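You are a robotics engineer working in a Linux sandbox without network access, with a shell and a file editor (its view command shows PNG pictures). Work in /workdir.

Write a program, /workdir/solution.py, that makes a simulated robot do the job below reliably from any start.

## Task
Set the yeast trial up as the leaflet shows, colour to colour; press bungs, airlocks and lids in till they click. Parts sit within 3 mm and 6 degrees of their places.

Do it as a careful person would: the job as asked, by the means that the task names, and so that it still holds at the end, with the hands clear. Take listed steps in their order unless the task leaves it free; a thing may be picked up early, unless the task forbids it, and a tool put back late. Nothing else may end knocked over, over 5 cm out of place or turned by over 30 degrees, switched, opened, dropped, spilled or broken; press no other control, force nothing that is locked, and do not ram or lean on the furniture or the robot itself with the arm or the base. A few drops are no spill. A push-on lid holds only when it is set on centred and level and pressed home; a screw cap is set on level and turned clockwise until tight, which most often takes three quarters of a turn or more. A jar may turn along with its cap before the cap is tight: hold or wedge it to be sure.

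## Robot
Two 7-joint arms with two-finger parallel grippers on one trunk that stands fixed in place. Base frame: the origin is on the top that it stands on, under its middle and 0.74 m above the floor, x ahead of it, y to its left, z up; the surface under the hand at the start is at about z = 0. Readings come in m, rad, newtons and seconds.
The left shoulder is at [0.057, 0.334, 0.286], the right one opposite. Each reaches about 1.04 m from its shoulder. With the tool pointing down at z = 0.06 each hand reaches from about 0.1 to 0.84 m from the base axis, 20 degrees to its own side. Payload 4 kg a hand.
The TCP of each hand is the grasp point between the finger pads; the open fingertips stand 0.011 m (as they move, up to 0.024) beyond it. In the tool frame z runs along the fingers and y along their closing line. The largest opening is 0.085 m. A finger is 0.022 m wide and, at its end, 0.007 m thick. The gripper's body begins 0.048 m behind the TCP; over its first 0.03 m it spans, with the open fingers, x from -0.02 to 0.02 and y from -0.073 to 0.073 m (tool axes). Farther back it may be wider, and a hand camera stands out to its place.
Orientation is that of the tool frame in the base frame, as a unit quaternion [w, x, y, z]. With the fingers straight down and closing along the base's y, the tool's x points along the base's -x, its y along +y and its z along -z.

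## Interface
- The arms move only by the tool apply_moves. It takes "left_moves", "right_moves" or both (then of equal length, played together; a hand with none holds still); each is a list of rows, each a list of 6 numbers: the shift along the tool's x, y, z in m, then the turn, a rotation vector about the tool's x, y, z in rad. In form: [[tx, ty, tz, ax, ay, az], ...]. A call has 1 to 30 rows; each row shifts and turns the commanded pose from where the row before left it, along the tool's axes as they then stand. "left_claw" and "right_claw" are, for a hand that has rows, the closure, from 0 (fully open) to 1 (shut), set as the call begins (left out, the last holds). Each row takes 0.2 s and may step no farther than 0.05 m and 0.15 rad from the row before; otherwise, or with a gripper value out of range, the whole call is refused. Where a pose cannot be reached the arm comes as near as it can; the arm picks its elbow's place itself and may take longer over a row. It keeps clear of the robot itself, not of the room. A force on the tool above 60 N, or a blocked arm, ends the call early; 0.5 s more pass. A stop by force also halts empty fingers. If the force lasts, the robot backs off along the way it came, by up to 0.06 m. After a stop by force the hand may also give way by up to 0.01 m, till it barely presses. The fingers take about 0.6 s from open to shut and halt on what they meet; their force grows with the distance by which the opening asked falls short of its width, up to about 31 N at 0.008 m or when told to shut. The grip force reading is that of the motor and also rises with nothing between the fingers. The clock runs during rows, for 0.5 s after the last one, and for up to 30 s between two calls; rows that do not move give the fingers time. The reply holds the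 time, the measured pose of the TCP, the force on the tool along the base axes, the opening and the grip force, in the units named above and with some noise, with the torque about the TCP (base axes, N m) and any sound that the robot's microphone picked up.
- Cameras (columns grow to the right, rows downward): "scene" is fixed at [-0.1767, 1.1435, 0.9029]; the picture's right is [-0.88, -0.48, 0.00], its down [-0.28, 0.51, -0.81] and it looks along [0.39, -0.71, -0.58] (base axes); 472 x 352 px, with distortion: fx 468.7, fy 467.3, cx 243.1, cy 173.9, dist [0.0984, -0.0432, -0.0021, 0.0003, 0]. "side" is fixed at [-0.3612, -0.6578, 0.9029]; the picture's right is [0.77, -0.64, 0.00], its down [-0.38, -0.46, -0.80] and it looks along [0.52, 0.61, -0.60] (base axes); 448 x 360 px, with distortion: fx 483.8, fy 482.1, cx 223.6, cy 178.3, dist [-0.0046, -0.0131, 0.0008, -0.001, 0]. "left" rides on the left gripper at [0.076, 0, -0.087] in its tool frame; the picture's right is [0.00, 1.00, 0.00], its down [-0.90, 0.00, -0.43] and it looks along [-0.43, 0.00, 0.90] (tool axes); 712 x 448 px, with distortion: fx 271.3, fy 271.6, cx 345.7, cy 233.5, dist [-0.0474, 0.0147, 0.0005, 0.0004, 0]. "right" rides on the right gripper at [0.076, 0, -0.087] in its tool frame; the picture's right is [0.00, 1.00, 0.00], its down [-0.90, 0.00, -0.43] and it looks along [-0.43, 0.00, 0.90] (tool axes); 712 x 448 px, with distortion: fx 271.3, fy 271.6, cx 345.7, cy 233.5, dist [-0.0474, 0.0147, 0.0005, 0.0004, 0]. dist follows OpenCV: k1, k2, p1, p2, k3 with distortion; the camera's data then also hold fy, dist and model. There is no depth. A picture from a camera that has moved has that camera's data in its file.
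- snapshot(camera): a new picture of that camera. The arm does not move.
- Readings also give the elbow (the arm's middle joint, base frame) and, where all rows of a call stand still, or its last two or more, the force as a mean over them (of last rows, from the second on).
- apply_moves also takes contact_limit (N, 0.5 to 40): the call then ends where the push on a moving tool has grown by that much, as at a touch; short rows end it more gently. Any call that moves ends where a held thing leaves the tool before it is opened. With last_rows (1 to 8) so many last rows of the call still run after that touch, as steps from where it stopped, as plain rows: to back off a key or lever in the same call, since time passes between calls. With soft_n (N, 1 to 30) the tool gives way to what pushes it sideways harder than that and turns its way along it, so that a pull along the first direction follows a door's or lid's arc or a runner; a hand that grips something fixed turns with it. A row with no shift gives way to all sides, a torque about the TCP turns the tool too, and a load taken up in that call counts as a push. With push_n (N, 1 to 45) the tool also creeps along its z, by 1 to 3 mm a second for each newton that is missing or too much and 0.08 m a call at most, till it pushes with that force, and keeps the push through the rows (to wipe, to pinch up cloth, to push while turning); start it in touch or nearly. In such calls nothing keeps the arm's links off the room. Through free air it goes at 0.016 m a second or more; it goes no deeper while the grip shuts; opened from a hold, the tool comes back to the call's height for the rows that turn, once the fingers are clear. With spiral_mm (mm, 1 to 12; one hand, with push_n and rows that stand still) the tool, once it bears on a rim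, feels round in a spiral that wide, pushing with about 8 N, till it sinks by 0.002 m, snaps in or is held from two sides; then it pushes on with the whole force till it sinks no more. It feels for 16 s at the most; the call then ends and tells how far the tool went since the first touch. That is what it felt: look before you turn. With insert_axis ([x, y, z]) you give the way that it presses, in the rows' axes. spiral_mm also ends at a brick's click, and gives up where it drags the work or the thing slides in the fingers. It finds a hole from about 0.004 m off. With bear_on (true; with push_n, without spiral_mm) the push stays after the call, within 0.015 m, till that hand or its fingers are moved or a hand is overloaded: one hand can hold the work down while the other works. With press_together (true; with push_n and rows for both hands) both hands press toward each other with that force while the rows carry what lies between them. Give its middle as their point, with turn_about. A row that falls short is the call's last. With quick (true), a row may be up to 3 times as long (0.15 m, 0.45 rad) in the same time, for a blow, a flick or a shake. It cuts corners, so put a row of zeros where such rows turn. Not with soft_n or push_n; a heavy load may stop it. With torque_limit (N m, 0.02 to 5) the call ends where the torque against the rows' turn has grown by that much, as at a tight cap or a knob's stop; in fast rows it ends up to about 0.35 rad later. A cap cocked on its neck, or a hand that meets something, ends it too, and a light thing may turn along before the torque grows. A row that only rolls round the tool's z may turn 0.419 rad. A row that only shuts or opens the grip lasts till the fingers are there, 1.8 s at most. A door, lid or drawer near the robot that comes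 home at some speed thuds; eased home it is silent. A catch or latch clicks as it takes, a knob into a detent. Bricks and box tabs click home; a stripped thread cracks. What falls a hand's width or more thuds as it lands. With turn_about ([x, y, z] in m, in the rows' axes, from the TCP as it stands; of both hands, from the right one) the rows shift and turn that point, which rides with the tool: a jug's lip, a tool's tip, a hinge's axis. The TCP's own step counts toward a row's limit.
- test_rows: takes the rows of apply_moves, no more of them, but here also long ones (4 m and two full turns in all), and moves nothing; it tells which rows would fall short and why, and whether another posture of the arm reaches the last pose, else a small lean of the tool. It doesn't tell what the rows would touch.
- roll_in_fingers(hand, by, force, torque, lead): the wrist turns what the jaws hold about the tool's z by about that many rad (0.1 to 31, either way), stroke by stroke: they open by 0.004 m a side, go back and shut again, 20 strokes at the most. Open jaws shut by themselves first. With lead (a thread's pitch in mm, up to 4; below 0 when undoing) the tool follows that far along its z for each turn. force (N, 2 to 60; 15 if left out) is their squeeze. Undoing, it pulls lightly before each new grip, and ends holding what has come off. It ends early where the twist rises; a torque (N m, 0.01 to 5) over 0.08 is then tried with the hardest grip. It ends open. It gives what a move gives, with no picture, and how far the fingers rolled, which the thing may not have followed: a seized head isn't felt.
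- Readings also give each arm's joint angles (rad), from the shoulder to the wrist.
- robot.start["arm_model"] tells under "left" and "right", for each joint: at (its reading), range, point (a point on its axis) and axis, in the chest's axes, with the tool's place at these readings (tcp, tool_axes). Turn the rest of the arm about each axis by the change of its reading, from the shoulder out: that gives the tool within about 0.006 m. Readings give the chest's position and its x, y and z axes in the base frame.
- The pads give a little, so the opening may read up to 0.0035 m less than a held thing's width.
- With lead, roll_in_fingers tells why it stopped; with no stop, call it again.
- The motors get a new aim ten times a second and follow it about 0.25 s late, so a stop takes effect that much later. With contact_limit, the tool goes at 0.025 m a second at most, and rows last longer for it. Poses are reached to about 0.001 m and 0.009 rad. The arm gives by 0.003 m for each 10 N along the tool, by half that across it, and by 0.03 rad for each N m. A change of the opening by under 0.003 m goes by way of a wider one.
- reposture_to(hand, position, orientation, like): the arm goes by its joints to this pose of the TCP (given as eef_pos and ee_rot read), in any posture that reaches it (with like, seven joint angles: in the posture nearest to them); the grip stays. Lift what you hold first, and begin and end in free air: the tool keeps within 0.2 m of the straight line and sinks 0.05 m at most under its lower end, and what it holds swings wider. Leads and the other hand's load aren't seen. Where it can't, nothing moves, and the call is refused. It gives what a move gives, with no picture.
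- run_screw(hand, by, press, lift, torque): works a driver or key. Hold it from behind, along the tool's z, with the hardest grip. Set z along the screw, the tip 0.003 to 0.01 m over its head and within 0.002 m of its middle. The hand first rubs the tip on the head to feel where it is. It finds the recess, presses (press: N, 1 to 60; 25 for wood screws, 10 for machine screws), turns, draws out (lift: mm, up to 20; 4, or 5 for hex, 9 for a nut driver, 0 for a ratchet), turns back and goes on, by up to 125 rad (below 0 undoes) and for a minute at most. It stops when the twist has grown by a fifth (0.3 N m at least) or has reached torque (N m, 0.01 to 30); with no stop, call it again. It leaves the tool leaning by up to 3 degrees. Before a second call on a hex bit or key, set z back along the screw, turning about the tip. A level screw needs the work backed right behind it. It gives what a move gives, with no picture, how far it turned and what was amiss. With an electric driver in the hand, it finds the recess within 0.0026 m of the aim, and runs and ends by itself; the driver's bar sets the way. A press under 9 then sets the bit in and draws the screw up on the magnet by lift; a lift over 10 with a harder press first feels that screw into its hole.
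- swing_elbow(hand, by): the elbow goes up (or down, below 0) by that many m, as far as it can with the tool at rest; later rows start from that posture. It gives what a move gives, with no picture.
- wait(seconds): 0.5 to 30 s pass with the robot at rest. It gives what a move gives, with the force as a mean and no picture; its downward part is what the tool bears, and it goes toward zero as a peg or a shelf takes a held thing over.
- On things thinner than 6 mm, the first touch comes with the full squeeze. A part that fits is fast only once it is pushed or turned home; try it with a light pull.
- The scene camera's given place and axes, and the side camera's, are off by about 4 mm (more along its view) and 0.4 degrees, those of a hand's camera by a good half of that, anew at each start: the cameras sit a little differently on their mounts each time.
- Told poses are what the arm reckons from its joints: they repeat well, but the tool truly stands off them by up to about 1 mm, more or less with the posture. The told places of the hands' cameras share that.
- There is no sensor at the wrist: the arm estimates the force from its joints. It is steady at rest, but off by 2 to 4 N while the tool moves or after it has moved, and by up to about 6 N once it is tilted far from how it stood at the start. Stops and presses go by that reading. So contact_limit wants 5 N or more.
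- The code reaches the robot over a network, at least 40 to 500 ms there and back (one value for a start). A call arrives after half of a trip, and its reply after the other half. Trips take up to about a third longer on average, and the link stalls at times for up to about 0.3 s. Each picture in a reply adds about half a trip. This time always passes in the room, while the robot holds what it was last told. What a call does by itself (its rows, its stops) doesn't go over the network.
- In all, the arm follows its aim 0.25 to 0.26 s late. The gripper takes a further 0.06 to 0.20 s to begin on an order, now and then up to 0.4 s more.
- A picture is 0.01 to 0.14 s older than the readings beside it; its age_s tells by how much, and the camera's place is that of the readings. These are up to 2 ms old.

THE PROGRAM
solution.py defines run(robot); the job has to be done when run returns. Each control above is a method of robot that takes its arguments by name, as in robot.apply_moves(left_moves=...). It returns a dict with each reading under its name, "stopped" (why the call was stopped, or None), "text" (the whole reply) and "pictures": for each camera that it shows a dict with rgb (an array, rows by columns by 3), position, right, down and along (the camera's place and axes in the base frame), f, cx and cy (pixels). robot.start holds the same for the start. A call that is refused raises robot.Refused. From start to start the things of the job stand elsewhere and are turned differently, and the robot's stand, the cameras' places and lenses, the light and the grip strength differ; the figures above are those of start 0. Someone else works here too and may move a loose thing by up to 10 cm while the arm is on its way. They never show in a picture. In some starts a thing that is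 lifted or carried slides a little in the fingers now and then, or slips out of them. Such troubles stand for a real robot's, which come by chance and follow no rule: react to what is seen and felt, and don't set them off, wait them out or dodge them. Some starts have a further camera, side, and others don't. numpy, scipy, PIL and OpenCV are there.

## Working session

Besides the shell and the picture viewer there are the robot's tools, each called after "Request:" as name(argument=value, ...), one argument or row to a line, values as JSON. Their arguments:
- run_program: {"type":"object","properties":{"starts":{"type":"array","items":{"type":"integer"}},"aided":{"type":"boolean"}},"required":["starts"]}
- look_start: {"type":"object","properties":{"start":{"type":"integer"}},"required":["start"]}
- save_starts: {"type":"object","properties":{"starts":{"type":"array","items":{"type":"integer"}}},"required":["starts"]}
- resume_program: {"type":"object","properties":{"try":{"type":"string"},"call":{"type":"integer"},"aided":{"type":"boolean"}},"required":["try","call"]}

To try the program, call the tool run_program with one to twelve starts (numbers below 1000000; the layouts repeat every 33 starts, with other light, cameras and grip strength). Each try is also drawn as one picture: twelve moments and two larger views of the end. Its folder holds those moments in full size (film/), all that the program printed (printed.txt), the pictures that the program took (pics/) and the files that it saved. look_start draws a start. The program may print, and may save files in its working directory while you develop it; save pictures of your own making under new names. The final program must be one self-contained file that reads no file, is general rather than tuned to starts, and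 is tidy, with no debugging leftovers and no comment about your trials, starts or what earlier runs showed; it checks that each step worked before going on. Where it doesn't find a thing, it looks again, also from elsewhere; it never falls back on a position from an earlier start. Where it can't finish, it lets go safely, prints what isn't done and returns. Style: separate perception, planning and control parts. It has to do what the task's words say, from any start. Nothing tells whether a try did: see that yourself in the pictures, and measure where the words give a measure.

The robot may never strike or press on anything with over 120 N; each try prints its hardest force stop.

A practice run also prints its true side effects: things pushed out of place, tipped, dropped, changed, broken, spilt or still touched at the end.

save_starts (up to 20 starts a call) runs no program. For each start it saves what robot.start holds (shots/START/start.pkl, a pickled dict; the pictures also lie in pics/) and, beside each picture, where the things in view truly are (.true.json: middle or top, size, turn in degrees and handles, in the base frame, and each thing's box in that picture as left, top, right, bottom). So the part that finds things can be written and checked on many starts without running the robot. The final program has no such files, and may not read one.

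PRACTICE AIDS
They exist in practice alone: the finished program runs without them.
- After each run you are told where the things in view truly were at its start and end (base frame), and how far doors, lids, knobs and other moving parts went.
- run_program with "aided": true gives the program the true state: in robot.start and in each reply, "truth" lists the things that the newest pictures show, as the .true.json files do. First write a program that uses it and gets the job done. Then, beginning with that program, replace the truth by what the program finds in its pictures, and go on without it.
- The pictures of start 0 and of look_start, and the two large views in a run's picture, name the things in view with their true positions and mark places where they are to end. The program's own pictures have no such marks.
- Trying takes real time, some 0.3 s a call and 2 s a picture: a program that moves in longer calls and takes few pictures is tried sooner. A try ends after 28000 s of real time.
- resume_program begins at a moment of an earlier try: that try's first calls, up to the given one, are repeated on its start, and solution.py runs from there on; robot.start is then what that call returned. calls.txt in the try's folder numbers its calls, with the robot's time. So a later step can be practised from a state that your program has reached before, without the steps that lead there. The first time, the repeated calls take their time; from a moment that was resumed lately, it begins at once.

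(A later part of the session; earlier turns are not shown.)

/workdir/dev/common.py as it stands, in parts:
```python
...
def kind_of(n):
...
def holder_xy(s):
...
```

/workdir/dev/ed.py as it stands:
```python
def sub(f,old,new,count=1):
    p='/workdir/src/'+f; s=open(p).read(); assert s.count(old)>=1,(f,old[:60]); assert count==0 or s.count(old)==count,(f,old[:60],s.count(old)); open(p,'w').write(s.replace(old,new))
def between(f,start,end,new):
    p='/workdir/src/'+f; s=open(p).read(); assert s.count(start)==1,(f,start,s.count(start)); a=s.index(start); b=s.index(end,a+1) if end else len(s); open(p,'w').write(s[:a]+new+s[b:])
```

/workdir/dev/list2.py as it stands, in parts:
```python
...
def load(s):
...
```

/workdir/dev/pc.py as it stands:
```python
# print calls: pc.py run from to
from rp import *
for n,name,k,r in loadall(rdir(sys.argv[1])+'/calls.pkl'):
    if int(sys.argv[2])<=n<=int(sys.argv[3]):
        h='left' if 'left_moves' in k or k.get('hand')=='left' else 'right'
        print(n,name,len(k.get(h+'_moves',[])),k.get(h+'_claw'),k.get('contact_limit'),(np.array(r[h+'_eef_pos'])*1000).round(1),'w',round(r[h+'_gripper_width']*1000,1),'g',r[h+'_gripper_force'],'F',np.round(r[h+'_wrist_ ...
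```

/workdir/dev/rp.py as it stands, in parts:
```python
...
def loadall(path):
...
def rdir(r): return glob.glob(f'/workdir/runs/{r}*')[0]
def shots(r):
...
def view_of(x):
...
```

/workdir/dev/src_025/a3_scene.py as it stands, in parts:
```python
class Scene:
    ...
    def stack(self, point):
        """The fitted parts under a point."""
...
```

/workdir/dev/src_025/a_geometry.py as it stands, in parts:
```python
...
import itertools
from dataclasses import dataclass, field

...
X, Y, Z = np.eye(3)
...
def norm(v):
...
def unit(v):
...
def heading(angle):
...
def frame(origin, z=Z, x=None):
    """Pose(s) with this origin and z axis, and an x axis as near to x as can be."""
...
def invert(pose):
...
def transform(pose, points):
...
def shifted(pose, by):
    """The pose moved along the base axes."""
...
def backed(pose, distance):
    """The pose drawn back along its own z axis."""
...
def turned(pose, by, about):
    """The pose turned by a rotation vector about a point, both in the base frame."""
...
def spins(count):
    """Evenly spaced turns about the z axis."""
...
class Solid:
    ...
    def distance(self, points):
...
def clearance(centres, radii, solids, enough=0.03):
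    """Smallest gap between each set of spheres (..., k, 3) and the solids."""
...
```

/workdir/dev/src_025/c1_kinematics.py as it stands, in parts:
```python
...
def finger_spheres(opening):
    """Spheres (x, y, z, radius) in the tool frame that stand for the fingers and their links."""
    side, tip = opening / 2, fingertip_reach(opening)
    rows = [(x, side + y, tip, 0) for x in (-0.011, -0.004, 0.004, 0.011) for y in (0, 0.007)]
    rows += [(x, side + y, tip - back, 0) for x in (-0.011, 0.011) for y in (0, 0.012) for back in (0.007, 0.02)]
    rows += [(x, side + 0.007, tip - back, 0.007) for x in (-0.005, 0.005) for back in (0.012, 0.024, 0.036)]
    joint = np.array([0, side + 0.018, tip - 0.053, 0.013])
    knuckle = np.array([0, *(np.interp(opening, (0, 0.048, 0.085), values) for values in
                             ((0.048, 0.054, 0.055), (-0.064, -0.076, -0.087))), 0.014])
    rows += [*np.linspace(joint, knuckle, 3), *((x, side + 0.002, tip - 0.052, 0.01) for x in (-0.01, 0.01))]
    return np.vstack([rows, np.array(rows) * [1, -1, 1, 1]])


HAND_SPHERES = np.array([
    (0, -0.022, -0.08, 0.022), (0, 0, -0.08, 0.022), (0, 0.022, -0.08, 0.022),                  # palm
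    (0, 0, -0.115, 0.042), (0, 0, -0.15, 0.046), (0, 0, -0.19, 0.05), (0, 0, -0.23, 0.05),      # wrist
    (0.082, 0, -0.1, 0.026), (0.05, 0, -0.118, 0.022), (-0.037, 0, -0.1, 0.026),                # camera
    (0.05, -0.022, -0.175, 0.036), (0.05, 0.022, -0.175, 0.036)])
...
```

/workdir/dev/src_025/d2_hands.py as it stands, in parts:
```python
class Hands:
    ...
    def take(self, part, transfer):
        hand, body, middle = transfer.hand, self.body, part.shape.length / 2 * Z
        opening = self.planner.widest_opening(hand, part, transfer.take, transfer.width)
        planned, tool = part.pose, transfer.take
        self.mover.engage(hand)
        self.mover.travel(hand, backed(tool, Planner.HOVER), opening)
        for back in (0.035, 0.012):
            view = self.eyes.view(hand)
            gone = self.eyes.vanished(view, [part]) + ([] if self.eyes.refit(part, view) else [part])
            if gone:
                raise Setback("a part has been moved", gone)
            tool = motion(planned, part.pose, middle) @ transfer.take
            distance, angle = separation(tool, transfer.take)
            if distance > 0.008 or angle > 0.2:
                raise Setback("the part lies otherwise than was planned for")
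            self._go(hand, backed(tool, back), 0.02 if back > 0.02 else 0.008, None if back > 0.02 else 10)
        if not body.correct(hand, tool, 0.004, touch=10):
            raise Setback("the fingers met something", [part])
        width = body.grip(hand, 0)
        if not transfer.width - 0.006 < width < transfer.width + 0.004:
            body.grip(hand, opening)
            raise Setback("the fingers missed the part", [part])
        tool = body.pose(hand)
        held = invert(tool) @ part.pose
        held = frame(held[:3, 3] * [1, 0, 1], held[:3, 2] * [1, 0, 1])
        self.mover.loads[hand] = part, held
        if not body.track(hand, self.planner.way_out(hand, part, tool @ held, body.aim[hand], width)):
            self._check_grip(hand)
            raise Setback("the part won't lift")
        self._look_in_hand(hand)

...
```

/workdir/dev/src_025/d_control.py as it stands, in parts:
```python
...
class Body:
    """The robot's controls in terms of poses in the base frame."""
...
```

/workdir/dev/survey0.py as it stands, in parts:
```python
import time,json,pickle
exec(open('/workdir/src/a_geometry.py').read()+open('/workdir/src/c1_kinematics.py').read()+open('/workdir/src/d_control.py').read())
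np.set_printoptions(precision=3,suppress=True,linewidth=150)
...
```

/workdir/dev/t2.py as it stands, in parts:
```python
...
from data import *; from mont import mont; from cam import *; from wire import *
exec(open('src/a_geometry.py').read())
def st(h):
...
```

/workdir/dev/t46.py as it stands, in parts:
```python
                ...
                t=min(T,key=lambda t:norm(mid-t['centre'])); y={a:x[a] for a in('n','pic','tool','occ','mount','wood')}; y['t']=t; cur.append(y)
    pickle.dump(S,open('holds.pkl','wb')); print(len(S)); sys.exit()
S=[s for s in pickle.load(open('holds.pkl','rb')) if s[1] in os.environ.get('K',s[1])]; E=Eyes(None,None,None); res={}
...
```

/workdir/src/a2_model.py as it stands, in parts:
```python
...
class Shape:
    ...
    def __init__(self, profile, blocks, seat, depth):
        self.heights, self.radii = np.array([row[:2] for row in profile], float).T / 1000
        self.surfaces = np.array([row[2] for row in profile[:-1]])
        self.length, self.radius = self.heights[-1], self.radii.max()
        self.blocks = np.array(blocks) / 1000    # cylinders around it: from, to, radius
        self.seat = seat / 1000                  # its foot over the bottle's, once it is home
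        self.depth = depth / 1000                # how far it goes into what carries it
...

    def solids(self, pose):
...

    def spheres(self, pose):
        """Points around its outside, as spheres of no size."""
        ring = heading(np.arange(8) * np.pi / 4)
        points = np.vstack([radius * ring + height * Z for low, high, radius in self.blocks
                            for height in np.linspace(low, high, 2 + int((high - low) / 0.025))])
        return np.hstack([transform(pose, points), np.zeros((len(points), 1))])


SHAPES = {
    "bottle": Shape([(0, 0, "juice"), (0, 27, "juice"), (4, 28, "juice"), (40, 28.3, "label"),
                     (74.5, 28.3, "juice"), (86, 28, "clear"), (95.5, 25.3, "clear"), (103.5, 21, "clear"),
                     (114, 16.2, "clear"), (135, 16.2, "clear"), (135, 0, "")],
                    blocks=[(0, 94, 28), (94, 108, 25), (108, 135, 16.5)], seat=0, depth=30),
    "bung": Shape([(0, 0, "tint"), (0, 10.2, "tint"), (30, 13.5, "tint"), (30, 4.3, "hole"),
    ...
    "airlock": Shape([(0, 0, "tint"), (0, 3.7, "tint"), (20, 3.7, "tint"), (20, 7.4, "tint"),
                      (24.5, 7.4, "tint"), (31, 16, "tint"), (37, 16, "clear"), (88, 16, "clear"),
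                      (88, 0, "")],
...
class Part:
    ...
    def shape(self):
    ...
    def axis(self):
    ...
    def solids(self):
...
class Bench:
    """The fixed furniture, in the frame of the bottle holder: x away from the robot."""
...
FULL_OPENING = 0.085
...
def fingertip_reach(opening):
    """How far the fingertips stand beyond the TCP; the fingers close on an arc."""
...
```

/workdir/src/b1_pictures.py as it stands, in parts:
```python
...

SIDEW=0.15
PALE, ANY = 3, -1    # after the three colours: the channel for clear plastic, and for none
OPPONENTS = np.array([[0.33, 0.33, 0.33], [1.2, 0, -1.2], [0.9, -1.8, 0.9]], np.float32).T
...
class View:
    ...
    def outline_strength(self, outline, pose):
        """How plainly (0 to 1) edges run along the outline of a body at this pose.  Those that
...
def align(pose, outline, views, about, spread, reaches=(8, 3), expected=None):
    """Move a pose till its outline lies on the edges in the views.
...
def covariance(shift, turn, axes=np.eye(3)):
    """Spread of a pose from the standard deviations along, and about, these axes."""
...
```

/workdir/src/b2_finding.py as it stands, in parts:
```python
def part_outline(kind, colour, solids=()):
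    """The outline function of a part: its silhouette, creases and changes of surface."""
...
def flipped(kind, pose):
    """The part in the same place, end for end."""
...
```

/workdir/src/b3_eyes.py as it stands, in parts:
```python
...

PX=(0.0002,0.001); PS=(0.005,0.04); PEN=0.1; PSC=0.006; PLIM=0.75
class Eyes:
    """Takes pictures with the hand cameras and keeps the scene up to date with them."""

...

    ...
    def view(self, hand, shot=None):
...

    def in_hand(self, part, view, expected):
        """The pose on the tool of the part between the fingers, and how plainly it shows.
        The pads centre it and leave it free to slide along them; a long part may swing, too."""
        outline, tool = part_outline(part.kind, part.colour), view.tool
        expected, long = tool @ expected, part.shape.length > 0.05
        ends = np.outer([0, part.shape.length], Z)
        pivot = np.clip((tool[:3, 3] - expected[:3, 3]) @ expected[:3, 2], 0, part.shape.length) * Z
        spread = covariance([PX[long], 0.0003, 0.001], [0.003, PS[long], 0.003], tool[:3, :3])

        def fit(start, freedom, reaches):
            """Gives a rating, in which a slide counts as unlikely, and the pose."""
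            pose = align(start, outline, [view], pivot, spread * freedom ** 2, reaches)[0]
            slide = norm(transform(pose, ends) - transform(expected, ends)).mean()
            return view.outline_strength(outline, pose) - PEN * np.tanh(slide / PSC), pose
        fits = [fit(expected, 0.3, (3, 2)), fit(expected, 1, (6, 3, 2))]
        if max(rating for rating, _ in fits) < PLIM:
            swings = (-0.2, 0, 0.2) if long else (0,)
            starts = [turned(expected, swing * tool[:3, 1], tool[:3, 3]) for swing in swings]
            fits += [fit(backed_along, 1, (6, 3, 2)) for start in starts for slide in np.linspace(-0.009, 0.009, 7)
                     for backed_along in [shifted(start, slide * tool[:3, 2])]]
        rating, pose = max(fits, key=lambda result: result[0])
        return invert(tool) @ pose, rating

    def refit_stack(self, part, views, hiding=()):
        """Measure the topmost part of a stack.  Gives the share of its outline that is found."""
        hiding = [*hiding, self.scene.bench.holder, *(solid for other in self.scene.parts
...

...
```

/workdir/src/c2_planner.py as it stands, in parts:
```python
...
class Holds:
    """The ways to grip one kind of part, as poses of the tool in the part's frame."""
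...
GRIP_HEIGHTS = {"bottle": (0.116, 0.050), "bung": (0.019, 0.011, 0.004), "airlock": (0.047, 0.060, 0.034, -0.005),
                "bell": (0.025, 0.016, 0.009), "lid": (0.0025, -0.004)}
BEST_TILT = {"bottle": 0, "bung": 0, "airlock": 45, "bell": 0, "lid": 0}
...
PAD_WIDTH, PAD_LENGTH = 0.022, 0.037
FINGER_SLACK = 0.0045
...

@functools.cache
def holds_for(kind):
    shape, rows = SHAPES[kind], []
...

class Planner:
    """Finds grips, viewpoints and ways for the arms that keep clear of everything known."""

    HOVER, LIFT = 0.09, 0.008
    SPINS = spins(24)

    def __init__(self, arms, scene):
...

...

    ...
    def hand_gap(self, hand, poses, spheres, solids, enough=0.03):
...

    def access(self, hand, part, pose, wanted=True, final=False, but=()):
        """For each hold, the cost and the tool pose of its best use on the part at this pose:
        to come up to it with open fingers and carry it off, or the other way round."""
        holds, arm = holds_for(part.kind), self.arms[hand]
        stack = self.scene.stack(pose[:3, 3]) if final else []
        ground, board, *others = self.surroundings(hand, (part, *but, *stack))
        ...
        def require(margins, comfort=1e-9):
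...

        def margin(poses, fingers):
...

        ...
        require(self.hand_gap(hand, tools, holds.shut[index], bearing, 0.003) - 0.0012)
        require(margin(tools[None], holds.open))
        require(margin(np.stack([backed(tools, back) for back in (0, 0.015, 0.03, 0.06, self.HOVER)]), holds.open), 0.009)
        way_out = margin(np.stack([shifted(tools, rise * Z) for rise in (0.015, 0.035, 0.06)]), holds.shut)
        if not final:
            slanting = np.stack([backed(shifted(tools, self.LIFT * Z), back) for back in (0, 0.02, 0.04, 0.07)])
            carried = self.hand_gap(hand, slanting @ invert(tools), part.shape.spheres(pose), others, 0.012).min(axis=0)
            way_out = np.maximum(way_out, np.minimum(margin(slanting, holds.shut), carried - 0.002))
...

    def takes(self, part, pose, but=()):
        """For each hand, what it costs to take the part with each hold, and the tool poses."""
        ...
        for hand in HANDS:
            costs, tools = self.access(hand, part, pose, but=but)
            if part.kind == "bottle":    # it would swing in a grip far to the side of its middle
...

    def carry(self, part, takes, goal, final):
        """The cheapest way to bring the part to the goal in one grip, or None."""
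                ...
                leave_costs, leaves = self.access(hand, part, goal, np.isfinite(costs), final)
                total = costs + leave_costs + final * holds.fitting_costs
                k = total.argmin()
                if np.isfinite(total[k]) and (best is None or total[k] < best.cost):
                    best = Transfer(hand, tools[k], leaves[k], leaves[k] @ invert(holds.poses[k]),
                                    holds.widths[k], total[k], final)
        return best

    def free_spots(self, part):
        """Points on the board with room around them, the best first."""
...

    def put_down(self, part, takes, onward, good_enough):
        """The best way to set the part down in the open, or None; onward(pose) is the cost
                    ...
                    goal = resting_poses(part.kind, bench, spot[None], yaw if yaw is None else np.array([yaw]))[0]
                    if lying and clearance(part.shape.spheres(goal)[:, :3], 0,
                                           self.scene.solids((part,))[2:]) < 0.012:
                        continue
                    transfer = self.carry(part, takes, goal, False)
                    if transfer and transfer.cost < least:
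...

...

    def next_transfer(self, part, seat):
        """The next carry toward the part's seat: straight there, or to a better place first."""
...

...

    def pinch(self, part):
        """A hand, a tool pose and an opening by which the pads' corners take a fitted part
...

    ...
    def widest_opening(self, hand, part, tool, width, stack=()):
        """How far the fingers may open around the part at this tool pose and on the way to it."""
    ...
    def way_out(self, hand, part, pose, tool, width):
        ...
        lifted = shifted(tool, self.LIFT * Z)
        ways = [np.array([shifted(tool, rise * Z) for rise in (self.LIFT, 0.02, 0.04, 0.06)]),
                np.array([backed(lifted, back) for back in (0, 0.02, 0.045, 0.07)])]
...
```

```bash
cd /workdir/dev; export OPENBLAS_NUM_THREADS=1; sed -i 's/part.shape.length > 0.05$/bool(part.shape.length > 0.05)/' ../src/b3_eyes.py; time (K=bell,lid python3 t46.py "PEN=.1" "PEN=.05" > o1.txt & K=bung,airlock,bottle python3 t46.py "PEN=.1" > o2.txt; wait); cat o1.txt o2.txt
```

```text
bell PEN=.05 117 still [0.7, 0.5, 0.3] [1.7, 2.1, 1.6] slid [0.6, 0.5, 0.3] [1.2, 1.5, 0.9] big 0.0 s [0.32 0.41 0.54] []
bell PEN=.1 117 still [0.6, 0.5, 0.4] [1.8, 2.1, 1.6] slid [0.6, 0.6, 0.4] [1.2, 1.4, 0.9] big 0.0 s [0.32 0.41 0.54] []
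lid PEN=.05 84 still [0.6, 0.5, 0.3] [2.1, 2.3, 3.6] slid [0.6, 0.6, 0.3] [1.0, 1.4, 0.9] big 0.0 s [0.59 0.65 0.75] []
lid PEN=.1 84 still [0.6, 0.5, 0.3] [2.0, 1.6, 3.6] slid [0.6, 0.6, 0.3] [1.0, 1.4, 0.9] big 0.0 s [0.59 0.64 0.75] []
airlock PEN=.1 128 still [0.8, 0.4, 0.6] [3.2, 3.6, 10.1] slid [1.7, 0.6, 0.5] [3.8, 1.9, 1.7] big 0.24 s [0.38 0.61 0.7 ] ['38:225', '38:227', '44:217', '54:333', '54:335']
bottle PEN=.1 144 still [0.6, 0.4, 0.3] [2.7, 1.3, 2.3] slid [0.7, 0.5, 0.4] [1.6, 1.9, 0.9] big 0.07 s [0.65 0.68 0.74] ['40:43']
bung PEN=.1 140 still [0.6, 0.4, 0.4] [2.2, 2.4, 2.9] slid [0.6, 0.5, 0.4] [1.2, 1.2, 0.9] big 0.0 s [0.53 0.71 0.77] []
real	1m29.075s
user	2m2.644s
sys	0m1.380s
```

```bash
cd /workdir/dev; export OPENBLAS_NUM_THREADS=1; python3 - <<'E'
from ed import *
sub('b3_eyes.py','slide = norm(transform(pose, ends) - transform(expected, ends)).mean()','slide = norm((transform(pose, ends) - transform(expected, ends)) @ tool[:3, :3] * [1, 1, PZ]).mean()')
sub('b3_eyes.py','PX=(0.0002','PZ=1;PX=(0.0002')
E
time (K=airlock python3 t46.py "PX=(.0002,.0003);PS=(0,.04);PZ=.3;PEN=.1" "PX=(.0002,.0003);PS=(0,.01);PZ=.3;PEN=.1" > o1.txt & K=airlock python3 t46.py "PX=(.0002,.0001);PS=(0,.01);PZ=.3;PEN=.1;PLIM=1" "PX=(.0002,.0001);PS=(0,.01);PZ=.15;PEN=.1;PLIM=1"  > o2.txt; wait); cat o1.txt o2.txt
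```

```text
airlock PX=(.0002,.0003);PS=(0,.01);PZ=.3;PEN=.1 128 still [1.0, 0.4, 0.5] [5.0, 2.8, 11.4] slid [1.2, 0.5, 0.6] [2.7, 1.2, 0.9] big 0.1 s [0.37 0.61 0.71] ['33:276', '38:196', '38:198', '38:200', '41:407', '44:217', '53:217']
airlock PX=(.0002,.0003);PS=(0,.04);PZ=.3;PEN=.1 128 still [1.1, 0.5, 0.6] [3.0, 3.7, 11.0] slid [1.1, 0.5, 0.6] [2.6, 1.4, 1.2] big 0.09 s [0.36 0.62 0.71] ['38:196', '38:198', '41:403', '41:407', '44:214', '44:217', '53:217']
airlock PX=(.0002,.0001);PS=(0,.01);PZ=.15;PEN=.1;PLIM=1 128 still [0.9, 0.5, 0.6] [6.4, 3.5, 11.5] slid [1.0, 0.5, 0.6] [2.3, 1.3, 1.0] big 0.09 s [0.37 0.6  0.7 ] ['33:310', '33:312', '33:314', '41:399', '41:403', '41:405', '41:407']
airlock PX=(.0002,.0001);PS=(0,.01);PZ=.3;PEN=.1;PLIM=1 128 still [0.9, 0.5, 0.6] [6.4, 2.7, 11.4] slid [0.9, 0.5, 0.6] [2.2, 1.3, 1.0] big 0.09 s [0.36 0.6  0.7 ] ['33:310', '33:312', '33:314', '41:399', '41:403', '41:405', '41:407']
real	1m12.935s
user	2m19.623s
sys	0m0.705s
```

```bash
cd /workdir/dev; export OPENBLAS_NUM_THREADS=1; cat > t47.py <<'E'
from rp import *
import rp
S=[s for s in pickle.load(open('holds.pkl','rb')) if s[1]=='airlock']; E=Eyes(None,None,None)
for run,k,c,h0,seq in S:
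    V=[view_of(x) for x in seq]
    if not V: continue
    loc=np.mean([transform(invert(v.tool),np.array([v.rec['t']['centre']]))[0] for v in V],0); eye=CAMERA_MOUNT[:3,3]; ray=unit(loc-eye); B=np.array([ray,np.cross(ray,Y)])
    def er(p): return (B@(transform(p,SHAPES[k].length/2*Z[None])[0]-loc)*1000).round(1).tolist()
    out=[]
    for v in V:
        ol=part_outline(k,c); p=align(v.tool@h0,ol,[v],.044*Z,covariance([.004,.0003,.004],[.003,.1,.003],v.tool[:3,:3]),(8,4,2,2))[0]; h=invert(v.tool)@p
        out.append(f"{er(h)}{np.degrees(np.cross(h0[:3,2],h[:3,2])[1]):.0f}")
    print(run,c[0],V[0].rec['n'],f"phi{np.degrees(np.arctan2(-h0[0,2],-h0[2,2])):.0f}",er(h0),' '.join(out).replace(', ',','))
E
python3 t47.py
```

```text
33 y 239 phi30 [1.2, 0.2] [1.5,-0.2]-1 [1.1,-0.1]-3 [0.7,0.0]-4 [0.9,-0.1]-3
33 r 269 phi60 [0.5, -0.5] [0.7,-0.3]-1 [1.2,-0.4]-1 [0.9,-0.3]-1 [0.8,-0.3]-1
33 b 307 phi60 [-0.2, 1.0] [0.1,0.9]-1 [1.1,-0.8]0 [1.2,-0.9]0 [1.1,-0.7]-0
35 y 235 phi75 [-0.2, -0.4] [0.3,-0.3]-1 [0.3,-0.3]-1 [0.3,-0.3]-1 [0.3,-0.3]-1
35 r 265 phi60 [0.7, -0.9] [0.3,-0.6]-1 [0.2,-0.5]-1 [0.2,-0.6]-1 [0.1,-0.5]-1
35 b 293 phi45 [-0.2, 0.1] [0.3,0.1]-1 [1.3,-0.1]-1 [1.4,-0.1]-1 [1.3,-0.1]-1
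37 y 256 phi60 [-0.5, -0.1] [0.9,-0.6]-1 [1.5,-0.4]-4 [1.6,-0.4]-4 [1.6,-0.4]-4
37 r 303 phi30 [-0.6, -0.2] [-0.0,-0.1]-1 [-0.6,0.0]-1 [-0.6,0.0]-1 [-0.5,0.0]-1
37 b 335 phi90 [0.6, -0.6] [1.4,-0.2]0 [1.2,-0.0]-1 [1.4,-0.1]-1 [1.8,-0.1]-0
38 y 194 phi60 [0.1, 0.4] [1.7,-0.2]-0 [1.6,-0.2]-0 [2.0,-0.3]0 [1.3,-0.1]-0
38 r 223 phi30 [-0.1, -0.3] [0.1,-0.0]-1 [-0.1,0.0]-1 [-0.0,0.0]-1 [-0.0,0.0]-1
38 b 254 phi60 [0.4, -0.3] [1.0,-0.0]-1 [1.0,-0.1]-1 [1.4,-0.2]-0 [0.8,-0.1]-1
41 y 367 phi75 [-1.3, -0.3] [-0.6,-0.1]-0 [-0.9,-0.0]-1 [-0.8,0.1]-1 [-0.8,0.0]-1
41 r 399 phi60 [2.1, 0.4] [1.1,-0.1]-1 [0.7,-0.3]-1 [0.9,-0.3]-1 [0.7,-0.3]-2
44 y 214 phi90 [-0.1, 0.3] [1.7,2.5]-6 [1.8,2.7]-7
44 y 232 phi60 [0.5, 0.4] [0.4,0.2]0 [0.6,0.2]0 [1.3,0.0]1 [0.4,0.2]0
44 r 266 phi110 [-0.5, -0.1] [0.1,-0.2]1 [0.4,-0.2]1
44 r 284 phi60 [0.5, -0.1] [0.8,0.2]-1 [1.1,0.1]-1 [1.1,0.1]-1 [1.3,0.1]-1
44 b 315 phi75 [0.3, 0.3] [-0.1,0.5]-1 [0.6,0.3]-1 [0.6,0.3]-1 [0.5,0.3]-1
46 y 248 phi30 [-0.7, -0.4] [-1.0,0.1]-1 [-0.6,0.0]-1 [-0.8,0.1]-1 [-0.1,-0.1]-0
46 r 277 phi30 [-0.1, -0.0] [-0.0,0.5]-2 [-0.0,0.5]-1 [-0.1,0.5]-2 [-0.3,0.5]-1
46 b 312 phi60 [0.2, 0.1] [0.4,0.3]-1 [0.5,0.3]-1 [0.6,0.2]-1 [0.4,0.2]-1
53 y 213 phi30 [0.7, 0.5] [1.2,0.1]-0 [1.1,0.1]-1 [1.3,0.1]-1 [0.9,0.2]-1
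53 r 245 phi60 [0.0, 0.2] [0.0,-0.2]-1 [0.4,-0.2]-1 [0.2,-0.2]-1 [0.5,-0.3]-1
53 b 280 phi110 [0.9, 0.4] [0.9,-0.2]2 [1.2,-0.2]2
53 b 300 phi45 [0.3, -0.4] [0.8,-0.4]-0 [0.7,-0.4]-1 [1.1,-0.4]-1 [0.7,-0.4]-1
54 y 328 phi60 [0.6, 0.1] [1.6,-0.2]0 [1.3,-0.1]-2 [1.6,-0.1]-2 [1.6,-0.2]-2
55 y 231 phi60 [-0.1, -0.2] [1.0,-0.1]0 [0.5,-0.1]-0 [1.0,-0.2]0 [1.0,-0.2]-0
55 r 265 phi60 [-0.1, -0.1] [0.2,-0.1]-0 [0.8,-0.1]-0 [0.3,-0.1]-0 [0.5,-0.1]-0
55 b 300 phi60 [0.3, 0.0] [0.3,0.1]-1 [0.1,0.2]-1 [0.4,0.1]-1 [0.3,0.1]-1
64 y 42 phi60 [1.4, 0.1] [0.4,0.0]10 [1.2,0.1]10
64 y 220 phi60 [-0.2, -0.5] [0.2,-0.6]-1 [0.1,-0.6]-1 [0.2,-0.6]-1 [-0.0,-0.5]-1
64 r 248 phi30 [0.9, 0.3] [0.8,-0.2]-2 [0.9,-0.2]-2 [0.5,-0.1]-2 [0.8,-0.2]-2
64 b 284 phi60 [0.5, -0.5] [1.2,0.1]-1 [1.9,0.0]-1 [2.3,-0.1]-1 [1.9,0.1]-1
```

```bash
cd /workdir/dev; export OPENBLAS_NUM_THREADS=1; python3 - <<'E'
from ed import *
sub('a2_model.py','(31, 16, "tint"), (37, 16, "clear"), (88, 16, "clear")','(31, 15.87, "tint"), (37, 15.87, "clear"), (88, 15.87, "clear")')
between('b3_eyes.py','    def in_hand(','    def refit_stack(','''    def in_hand(self, part, view, expected):
        """The pose on the tool of the part between the fingers, and how plainly it shows.
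        The pads centre it and leave it free to slide along them.  A long part may swing, too;
        a short one shows too little to tell a swing from a slide."""
        outline, tool = part_outline(part.kind, part.colour), view.tool
        expected, long = tool @ expected, part.shape.length > 0.05
        ends = np.outer([0, part.shape.length], Z)
        pivot = np.clip((tool[:3, 3] - expected[:3, 3]) @ expected[:3, 2], 0, part.shape.length) * Z
        shift, swing = ((0.003, 0.0004, 0.003), 0.1) if long else ((0.0002, 0.0003, 0.001), 0.005)
        spread = covariance(shift, (0.005, swing, 0.005), tool[:3, :3])

        def fit(start, freedom, reaches):
            """Gives a rating, in which a slide counts as unlikely, and the pose."""
            pose = align(start, outline, [view], pivot, spread * freedom ** 2, reaches)[0]
            slide = norm(transform(pose, ends) - transform(expected, ends)).mean()
            return view.outline_strength(outline, pose) - 0.1 * np.tanh(slide / 0.006), pose
        fits = [fit(expected, 0.1, (3, 2)), fit(expected, 0.3, (6, 3, 2)), fit(expected, 1, (8, 4, 2))]
        if max(rating for rating, _ in fits) < PLIM:
            starts = [turned(expected, angle * tool[:3, 1], tool[:3, 3]) for angle in ((-0.2, 0, 0.2) if long else (0,))]
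            fits += [fit(shifted(start, slide * tool[:3, 2]), PF if long else 1, (6, 3, 2))
                     for start in starts for slide in np.linspace(-0.009, 0.009, 7)]
        rating, pose = max(fits, key=lambda result: result[0])
        return invert(tool) @ pose, rating

''')
between('b3_eyes.py','PZ=1;PX','class Eyes:','PLIM=0.7;PF=0.3\n')
E
time (K=airlock,bottle python3 t46.py "PLIM=.7;PF=.3" > o1.txt & K=airlock python3 t46.py "PLIM=.7;PF=1" "PLIM=.62;PF=.3"  > o2.txt; wait); cat o1.txt o2.txt
```

```text
airlock PLIM=.7;PF=.3 128 still [0.7, 0.4, 0.6] [2.6, 1.6, 5.6] slid [1.8, 0.6, 0.6] [3.7, 1.7, 1.7] big 0.23 s [0.41 0.62 0.7 ] ['37:260', '44:217']
bottle PLIM=.7;PF=.3 144 still [0.6, 0.4, 0.3] [2.8, 1.4, 2.1] slid [0.7, 0.5, 0.4] [1.5, 1.8, 0.9] big 0.06 s [0.65 0.68 0.74] ['40:43']
airlock PLIM=.62;PF=.3 128 still [0.7, 0.4, 0.6] [2.6, 1.2, 5.6] slid [2.0, 0.6, 0.7] [4.0, 2.2, 1.7] big 0.27 s [0.41 0.62 0.7 ] ['44:217']
airlock PLIM=.7;PF=1 128 still [0.7, 0.4, 0.6] [2.6, 1.3, 5.6] slid [1.8, 0.6, 0.7] [4.1, 2.1, 1.7] big 0.28 s [0.41 0.62 0.7 ] ['44:217']
real	0m53.195s
user	1m29.164s
sys	0m1.195s
```

```bash
cd /workdir/dev; export OPENBLAS_NUM_THREADS=1; python3 - <<'E'
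from ed import *
between('b3_eyes.py','        def fit(start, freedom, reaches):','    def refit_stack(','''        def slide(pose):
            return norm(transform(pose, ends) - transform(expected, ends)).mean()

        def fit(start, freedom, reaches):
            """Gives a rating, in which a slide counts as unlikely, and the pose."""
            pose = align(start, outline, [view], pivot, spread * freedom ** 2, reaches)[0]
            return view.outline_strength(outline, pose) - 0.1 * np.tanh(slide(pose) / 0.006), pose
        fits = [fit(expected, 0.1, (3, 2)), fit(expected, 0.3, (6, 3, 2)), fit(expected, 1, (8, 4, 2))]
        if max(rating for rating, _ in fits) < 0.7:
            swings = (-0.2, 0, 0.2) if long else (0,)
            fits += [fit(shifted(turned(expected, swing * tool[:3, 1], tool[:3, 3]), by * tool[:3, 2]),
                         0.3 if long else 1, (6, 3, 2)) for swing in swings for by in np.linspace(-0.009, 0.009, 7)]
        rating, pose = max(fits, key=lambda result: result[0])
        if long and slide(pose) > 0.0015:
            pose = fit(pose, 1.5, (4, 3, 2, 2))[1]
        return invert(tool) @ pose, rating

''')
between('b3_eyes.py','PLIM=0.7','class Eyes:','')
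sub('b1_pictures.py','SIDEW=0.15\n',''); sub('b1_pictures.py','SIDEW +','0.15 +')
E
time (K=airlock python3 t46.py "0" > o1.txt & K=bottle,bell python3 t46.py "0"  > o2.txt; wait); cat o1.txt o2.txt
```

```text
airlock 0 128 still [0.7, 0.3, 0.5] [2.0, 2.1, 7.9] slid [0.8, 0.4, 0.6] [1.7, 1.0, 1.2] big 0.05 s [0.41 0.62 0.7 ] ['44:217']
bell 0 117 still [0.6, 0.4, 0.3] [2.0, 2.2, 1.6] slid [0.6, 0.6, 0.4] [1.2, 1.3, 0.9] big 0.0 s [0.32 0.41 0.54] []
bottle 0 144 still [0.6, 0.4, 0.3] [2.8, 1.4, 1.9] slid [0.6, 0.6, 0.4] [1.4, 1.5, 1.0] big 0.06 s [0.65 0.68 0.74] ['40:43']
real	0m50.409s
user	1m4.750s
sys	0m1.248s
```

```bash
cd /workdir/dev; export OPENBLAS_NUM_THREADS=1; python3 pc.py 025_start64 35 44; cat > t48.py <<'E'
from rp import *
from list2 import load
print([(t['name'],t.get('size')) for t in load(2) if not kind_of(t['name'])], [t.get('size') for x in loadall(rdir('025_start64')+'/shots.pkl')[:12] for t in x['truth'] or [] if 'holder' in t['name']][:1])
for run,ns in(('025_start54',(93,94)),('025_start64',(38,39,40,41))):
    B=Bench(frame([*holder_xy(int(run[-2:])),0]))
    for n,name,k,r in loadall(rdir(run)+'/calls.pkl'):
        if n in ns:
            h='left' if 'left_moves' in k else 'right'; P=Body.pose(type('B',(),dict(readings=r))(),h); S=np.vstack([finger_spheres(r[h+'_gripper_width']),HAND_SPHERES]); W=transform(P,S[:,:3])
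            for nm,so in(('holder',B.holder),('shelf',B.stand[0]),('leaf',B.stand[3]),('board',B.board)):
                g=so.distance(W)-S[:,3]; i=g.argmin()
                if g[i]<.012: print(run,n,nm,(g[i]*1000).round(1),(S[i]*1000).round(),'edge in tool',)
            e=transform(invert(P),transform(B.pose,np.array([[.046,y,.05] for y in np.linspace(-.15,.15,301)]))); e=e[np.abs(e[:,0])<.021][::10]; print((e*1000).round().tolist())
E
python3 t48.py
```

```text
36 apply_moves 3 None None [469.2  84.9  77.2] w 40.9 g 0.1 F [ 1. -0. -1.]  []
38 apply_moves 3 None 10 [478.8  77.5  57.6] w 40.9 g 0.0 F [ 1. -0. -1.]  []
39 apply_moves 3 None 10 [483.3  74.7  46.9] w 40.9 g 0.0 F [1. 1. 1.]  []
40 apply_moves 1 1.0 None [483.1  74.9  47.2] w 31.9 g 42.0 F [ 1.  1. -1.]  []
41 apply_moves 4 None None [454.2  95.7 115.9] w 31.9 g 41.7 F [ 0.  0. -2.]  []
43 reposture_to 0 None None [231.1 190.5 157.9] w 31.9 g 41.6 F [-1.  0. -1.]  []
44 apply_moves 2 None None [230.9 190.5 107.7] w 31.9 g 41.9 F [ 0. -0.  1.]  []
[('yeast trial leaflet', [0.42, 0.193, 0.265])] []
025_start54 93 holder 7.4 [  0. -26. -28.  13.] edge in tool
025_start54 93 shelf 10.6 [  0.  26. -28.  13.] edge in tool
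025_start54 93 leaf 11.8 [  0.  38. -48.  14.] edge in tool
[[-20.0, -38.0, -19.0], [-11.0, -41.0, -18.0], [-1.0, -44.0, -17.0], [8.0, -47.0, -17.0], [17.0, -51.0, -16.0]]
025_start54 94 holder 5.5 [  0. -26. -28.  13.] edge in tool
025_start54 94 shelf 5.4 [  0.  26. -28.  13.] edge in tool
025_start54 94 leaf 4.9 [  0.  38. -48.  14.] edge in tool
025_start54 94 board 7.4 [-11. -15.  25.   0.] edge in tool
[[-20.0, -38.0, -28.0], [-11.0, -42.0, -27.0], [-1.0, -45.0, -26.0], [8.0, -48.0, -26.0], [17.0, -51.0, -25.0]]
025_start64 38 holder 7.3 [-5. 27. -1.  7.] edge in tool
[[21.0, 97.0, 22.0], [16.0, 89.0, 19.0], [11.0, 80.0, 16.0], [6.0, 72.0, 13.0], [1.0, 64.0, 10.0], [-4.0, 56.0, 7.0], [-9.0, 48.0, 4.0], [-14.0, 40.0, 1.0], [-19.0, 32.0, -2.0]]
025_start64 39 holder 6.8 [ -5.  27. -13.   7.] edge in tool
025_start64 39 board 9.4 [-11. -27.  23.   0.] edge in tool
[[21.0, 96.0, 9.0], [16.0, 87.0, 6.0], [11.0, 79.0, 3.0], [6.0, 71.0, 0.0], [1.0, 63.0, -3.0], [-4.0, 55.0, -6.0], [-9.0, 47.0, -9.0], [-14.0, 39.0, -12.0], [-19.0, 30.0, -15.0]]
025_start64 40 holder 8.5 [-10.  18. -28.  10.] edge in tool
025_start64 40 board 8.9 [-11. -23.  24.   0.] edge in tool
[[21.0, 96.0, 9.0], [16.0, 87.0, 6.0], [11.0, 79.0, 4.0], [6.0, 71.0, 1.0], [1.0, 63.0, -2.0], [-4.0, 55.0, -5.0], [-9.0, 47.0, -8.0], [-14.0, 39.0, -11.0], [-19.0, 30.0, -14.0]]
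[[21.0, 101.0, 89.0], [16.0, 93.0, 86.0], [11.0, 85.0, 83.0], [6.0, 76.0, 80.0], [1.0, 68.0, 77.0], [-4.0, 60.0, 74.0], [-9.0, 52.0, 71.0], [-14.0, 44.0, 68.0], [-19.0, 36.0, 65.0]]
```

```bash
cd /workdir/dev; python3 - <<'E'
from ed import *
sub('c1_kinematics.py','''    rows += [*np.linspace(joint, knuckle, 3), *((x, side + 0.002, tip - 0.052, 0.01) for x in (-0.01, 0.01))]
''','''    links = np.linspace(joint, knuckle, 3)
    rows += [*links, *(link + (x, 0.005, 0, -0.005) for link in links for x in (-0.008, 0.008))]
    rows += [(x, side + 0.002, tip - 0.052, 0.01) for x in (-0.01, 0.01)]
''')
between('a2_model.py','    def spheres(self, pose):','\n\nSHAPES = {','''    def spheres(self, pose):
        """Spheres that fill it, and points on its rims as spheres of no size."""
        ring, rows = heading(np.arange(12) * np.pi / 6), []
        for low, high, radius in self.blocks:
            rows += [(*(radius * way + height * Z), 0) for way in ring for height in (low, high)]
            if high - low > 2 * radius:
                heights = np.linspace(low + radius, high - radius, 2 + int((high - low - 2 * radius) / (0.7 * radius)))
                rows += [(0, 0, height, radius) for height in heights]
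        rows = np.array(rows)
        return np.hstack([transform(pose, rows[:, :3]), rows[:, 3:]])
''')
sub('a2_model.py','''        self.blocks = np.array''','''        self.long = bool(self.length > 0.05)
        self.blocks = np.array''')
sub('b3_eyes.py','expected, long = tool @ expected, bool(part.shape.length > 0.05)','expected, long = tool @ expected, part.shape.long')
between('c2_planner.py','@functools.cache\ndef holds_for','class Planner:','''def side_grips(kind):
    """Grips across the part's axis, as (tilt in degrees, pose of the fingertips, cost).
    A short part may be gripped from its foot's end, too, to be turned over."""
    tilts = [0] + [sign * tilt for tilt in (15, 30, 45, 60, 75, 90, 110, 130) for sign in (1, -1)]
    for degrees, low, beside in itertools.product(tilts, GRIP_HEIGHTS[kind], (0, 0.0035, 0.007)):
        tilt = np.radians(abs(degrees))
        x, z = np.array([np.cos(tilt), 0, -np.sin(tilt)]), np.array([-np.sin(tilt), 0, -np.cos(tilt)])
        corner = (beside + np.interp(abs(degrees), (0, 45, 90, 130), (0.011, 0, -0.009, 0.003))) * X + low * Z
        tips = frame(corner - PAD_WIDTH / 2 * x, z, x * (1 if degrees >= 0 else -1))
        cost = 40 * beside + 0.002 * abs(degrees) + 0.1 * (degrees < 0)
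        yield degrees, tips, cost
        if not SHAPES[kind].long and abs(degrees) in (0, 30, 45, 60):
            yield 180 - abs(degrees), flipped(kind, np.eye(4)) @ tips, cost + 0.3


@functools.cache
def holds_for(kind):
    shape, grips = SHAPES[kind], []
    along = np.arange(0.0005, shape.length, 0.001)
    for degrees, tips, cost in side_grips(kind):
        x, _, z = transform(invert(tips), along[:, None] * Z).T
        touched = along[(np.abs(x) < PAD_WIDTH / 2) & (np.abs(z + PAD_LENGTH / 2) < PAD_LENGTH / 2)]
        if len(touched) < 7:
            continue
        fitting = (abs(degrees - BEST_TILT[kind]) / 60) ** 2 + 0.5 * (degrees < 0)
        if kind == "airlock" and degrees < 30:
            fitting += 3    # its stem would be out of the camera's sight
        width = 2 * np.interp(touched, shape.heights[1:-1], shape.radii[1:-1]).max()
        grips.append((tips, width, cost + 0.15 * max(0, 10 - len(touched)), fitting))
    if not shape.long:    # by its two ends, where it lies close along something
        grips += [(frame(shape.length / 2 * Z - past * X, -X, x), shape.length, 2 - 100 * past, np.inf)
                  for past in (-0.004, 0.001, 0.006) for x in (Y, -Y)]
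    rows = []
    for tips, width, *costs in grips:
        pose = backed(tips, fingertip_reach(width))
        if clearance(transform(pose, HAND_SPHERES[:, :3]), HAND_SPHERES[:, 3], shape.solids(np.eye(4))) > 0.006:
            rows.append((pose, width, *costs, finger_spheres(width), finger_spheres(width + 2 * FINGER_SLACK)))
    return Holds(*(np.array(column) for column in zip(*rows)))


@dataclass
class Transfer:
    """One carry: the tool poses at which a hand takes a part and lets go of it."""
    hand: str
    take: np.ndarray
    leave: np.ndarray
    held: np.ndarray    # the part's pose on the tool
    width: float        # of the part between the shut fingers
    span: float         # and between the open ones, which is more if it lies aslant
    cost: float
    final: bool

    @property
    def goal(self):
        return self.leave @ self.held


''')
sub('c2_planner.py','''    def access(self, hand, part, pose, wanted=True, final=False, but=()):
        """For each hold, the cost and the tool pose of its best use on the part at this pose:
        to come up to it with open fingers and carry it off, or the other way round."""
        holds, arm = holds_for(part.kind), self.arms[hand]
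''','''    def access(self, hand, part, pose, wanted=True, final=False, but=(), span=None):
        """For each hold, the cost and the tool pose of its best use on the part at this pose:
        to come up to it with open fingers and carry it off, or the other way round.
        With a span, the fingers open that far around the part as it lies, and turn it to the pose."""
        holds, arm = holds_for(part.kind), self.arms[hand]
        opened = holds.open if span is None else np.broadcast_to(finger_spheres(span + 2 * FINGER_SLACK), holds.open.shape)
''')
sub('c2_planner.py','''        require(margin(tools[None], holds.open))
        require(margin(np.stack([backed(tools, back) for back in (0, 0.015, 0.03, 0.06, self.HOVER)]), holds.open), 0.009)
''','''        require(margin(tools[None], opened))
        if span is not None:
            require(self.hand_gap(hand, tools, opened[index], part.solids()) - 0.002, 0.003)
            require(holds.widths[index] - 1.9 * part.shape.radius)
        require(margin(np.stack([backed(tools, back) for back in (0, 0.015, 0.03, 0.06, self.HOVER)]), opened), 0.009)
''')
sub('c2_planner.py','for rise in (0.015, 0.035, 0.06)]), holds.shut)','for rise in (0.01, 0.022, 0.038, 0.06)]), holds.shut)')
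sub('c2_planner.py','''            slanting = np.stack([backed(shifted(tools, self.LIFT * Z), back) for back in (0, 0.02, 0.04, 0.07)])
''','''            slanting = np.stack([backed(shifted(tools, self.LIFT * Z), back) for back in self.WAY_OUT])
''')
sub('c2_planner.py','''    SPINS = spins(24)
''','''    WAY_OUT = (0, 0.012, 0.024, 0.036, 0.05, 0.07)
    SPINS = spins(24)
''')
sub('c2_planner.py','''    def takes(self, part, pose, but=()):''','''    def takes(self, part, pose, but=(), span=None):''')
sub('c2_planner.py','self.access(hand, part, pose, but=but)','self.access(hand, part, pose, but=but, span=span)')
sub('c2_planner.py','''                total = costs + leave_costs + final * holds.fitting_costs
''','''                total = costs + leave_costs + (holds.fitting_costs if final else 0)
''')
sub('c2_planner.py','''                    best = Transfer(hand, tools[k], leaves[k], leaves[k] @ invert(holds.poses[k]),
                                    holds.widths[k], total[k], final)''','''                    width = holds.widths[k]
                    best = Transfer(hand, tools[k], leaves[k], invert(holds.poses[k]), width, width, total[k], final)''')
between('c2_planner.py','                    if lying and clearance(part.shape.spheres(goal)','                    transfer = self.carry(part, takes, goal, False)','''                    if lying and self.room_for(part, goal) < 0.012:
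                        continue
''')
sub('c2_planner.py','''    def free_spots(self, part):''','''    def room_for(self, part, pose):
        """How far the part, at this pose, is from all but the ground."""
        spheres = part.shape.spheres(pose)
        return clearance(spheres[:, :3], spheres[:, 3], self.scene.solids((part,))[2:])

    def free_spots(self, part):''')
between('c2_planner.py','    def next_transfer(','    def pinch(','''    def into_the_open(self, part):
        """A way to put the part where there is room, or None.  Where there is none for the fingers
        square to a part that lies, they take it aslant, and it turns as they shut."""
        best = self.put_down(part, self.takes(part, part.pose), lambda pose: 0, 3)
        low, high, radius = max(part.shape.blocks, key=lambda block: block[2])
        for angle in np.radians((20, -20, 32, -32, 44, -44)):
            if abs(part.axis[2]) > 0.3 or (best and best.cost < 0.8 + 2 * abs(angle)):
                break
            pose = turned(part.pose, angle * Z, part.pose[:3, 3] + part.axis * (low + high) / 2)
            span = (2 * radius + PAD_WIDTH * np.sin(abs(angle))) / np.cos(angle) + 0.004
            if span + 2 * FINGER_SLACK < FULL_OPENING and self.room_for(part, pose) > 0.002:
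                transfer = self.put_down(part, self.takes(part, pose, span=span), lambda pose: 0, 3)
                if transfer and (best is None or transfer.cost + 2 * abs(angle) < best.cost):
                    best = replace(transfer, span=span, cost=transfer.cost + 2 * abs(angle))
        return best

    def next_transfer(self, part, seat):
        """The next carry toward the part's seat: straight there, or to a better place first.
        How far a short part leans is too uncertain for it to be fitted at once."""
        takes = self.takes(part, part.pose)
        unavoidable = min(costs.min() for costs, _ in takes.values())
        if not np.isfinite(unavoidable):
            return self.into_the_open(part)
        direct = self.carry(part, takes, seat, True)
        if direct and part.leans and not part.shape.long:
            direct.cost += 10
        if direct and direct.cost < unavoidable + 2.5:
            return direct

        def onward(pose):
            transfer = self.carry(part, self.takes(part, pose), seat, True)
            return 1.5 + transfer.cost if transfer else 20.0
        staged = self.put_down(part, takes, onward, unavoidable + 3)
        return staged if staged and (direct is None or staged.cost < direct.cost) else direct

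''')
sub('a_geometry.py','import dataclass, field','import dataclass, field, replace')
between('c2_planner.py','        ways = [np.array([shifted(tool, rise * Z) for rise in (self.LIFT','\n\n' ,'''        ways = [np.array([shifted(lifted, 0.8 * rise * Z) for rise in self.WAY_OUT]),
                np.array([backed(lifted, back) for back in self.WAY_OUT])]
        return max(ways, key=lambda way: self.hand_gap(hand, way[1:], spheres, solids, 0.008).min())''')
sub('d2_hands.py','self.planner.widest_opening(hand, part, transfer.take, transfer.width)','self.planner.widest_opening(hand, part, transfer.take, transfer.span)')
sub('d2_hands.py','< width < transfer.width + 0.004','< width < transfer.span + 0.004')
sub('d2_hands.py','''        tool = body.pose(hand)
        held = invert(tool) @ part.pose
        held = frame(held[:3, 3] * [1, 0, 1], held[:3, 2] * [1, 0, 1])
''','''        tool, error = body.pose(hand), invert(body.pose(hand)) @ tool
        held = np.where(Y[:, None], transfer.held[:3], (error @ transfer.held)[:3])    # the pads centre it
        held = frame(held[:, 3], held[:, 2])
''')
E
tail -22 ../src/c2_planner.py
```

```text
    def widest_opening(self, hand, part, tool, width, stack=()):
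        """How far the fingers may open around the part at this tool pose and on the way to it."""
        solids = self.surroundings(hand, (part, *stack))[2:]
        floor = self.scene.solids()[:2]
        way = np.array([backed(tool, back) for back in (0, 0.015, 0.03, 0.06, self.HOVER)])
        for slack in (0.012, 0.009, 0.0065):
            fingers = finger_spheres(min(FULL_OPENING, width + 2 * slack))
            if self.hand_gap(hand, way, fingers, solids).min() > 0.006 and self.hand_gap(hand, tool, fingers, floor) > 0.002:
                return min(FULL_OPENING, width + 2 * slack)
        return width + 2 * FINGER_SLACK

    def way_out(self, hand, part, pose, tool, width):
        """The tool poses by which a part at this pose is lifted clear: straight up if there is room."""
        solids = self.surroundings(hand, (part,))[2:]
        spheres = np.vstack([HAND_SPHERES, finger_spheres(width), part.shape.spheres(invert(tool) @ pose)])
        lifted = shifted(tool, self.LIFT * Z)
        ways = [np.array([shifted(tool, rise * Z) for rise in (self.LIFT, 0.02, 0.04, 0.06)]),
                np.array([backed(lifted, back) for back in (0, 0.02, 0.045, 0.07)])]
        return max(ways, key=lambda way: self.hand_gap(hand, way[1:], spheres, solids, 0.008).min())

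Traceback (most recent call last):
  File "<stdin>", line 20, in <module>
  File "/workdir/dev/ed.py", line 2, in sub
    p='/workdir/src/'+f; s=open(p).read(); assert s.count(old)>=1,(f,old[:60]); assert count==0 or s.count(old)==count,(f,old[:60],s.count(old)); open(p,'w').write(s.replace(old,new))
                                                  ^^^^^^^^^^^^^^^
AssertionError: ('b3_eyes.py', 'expected, long = tool @ expected, bool(part.shape.length > 0')
```

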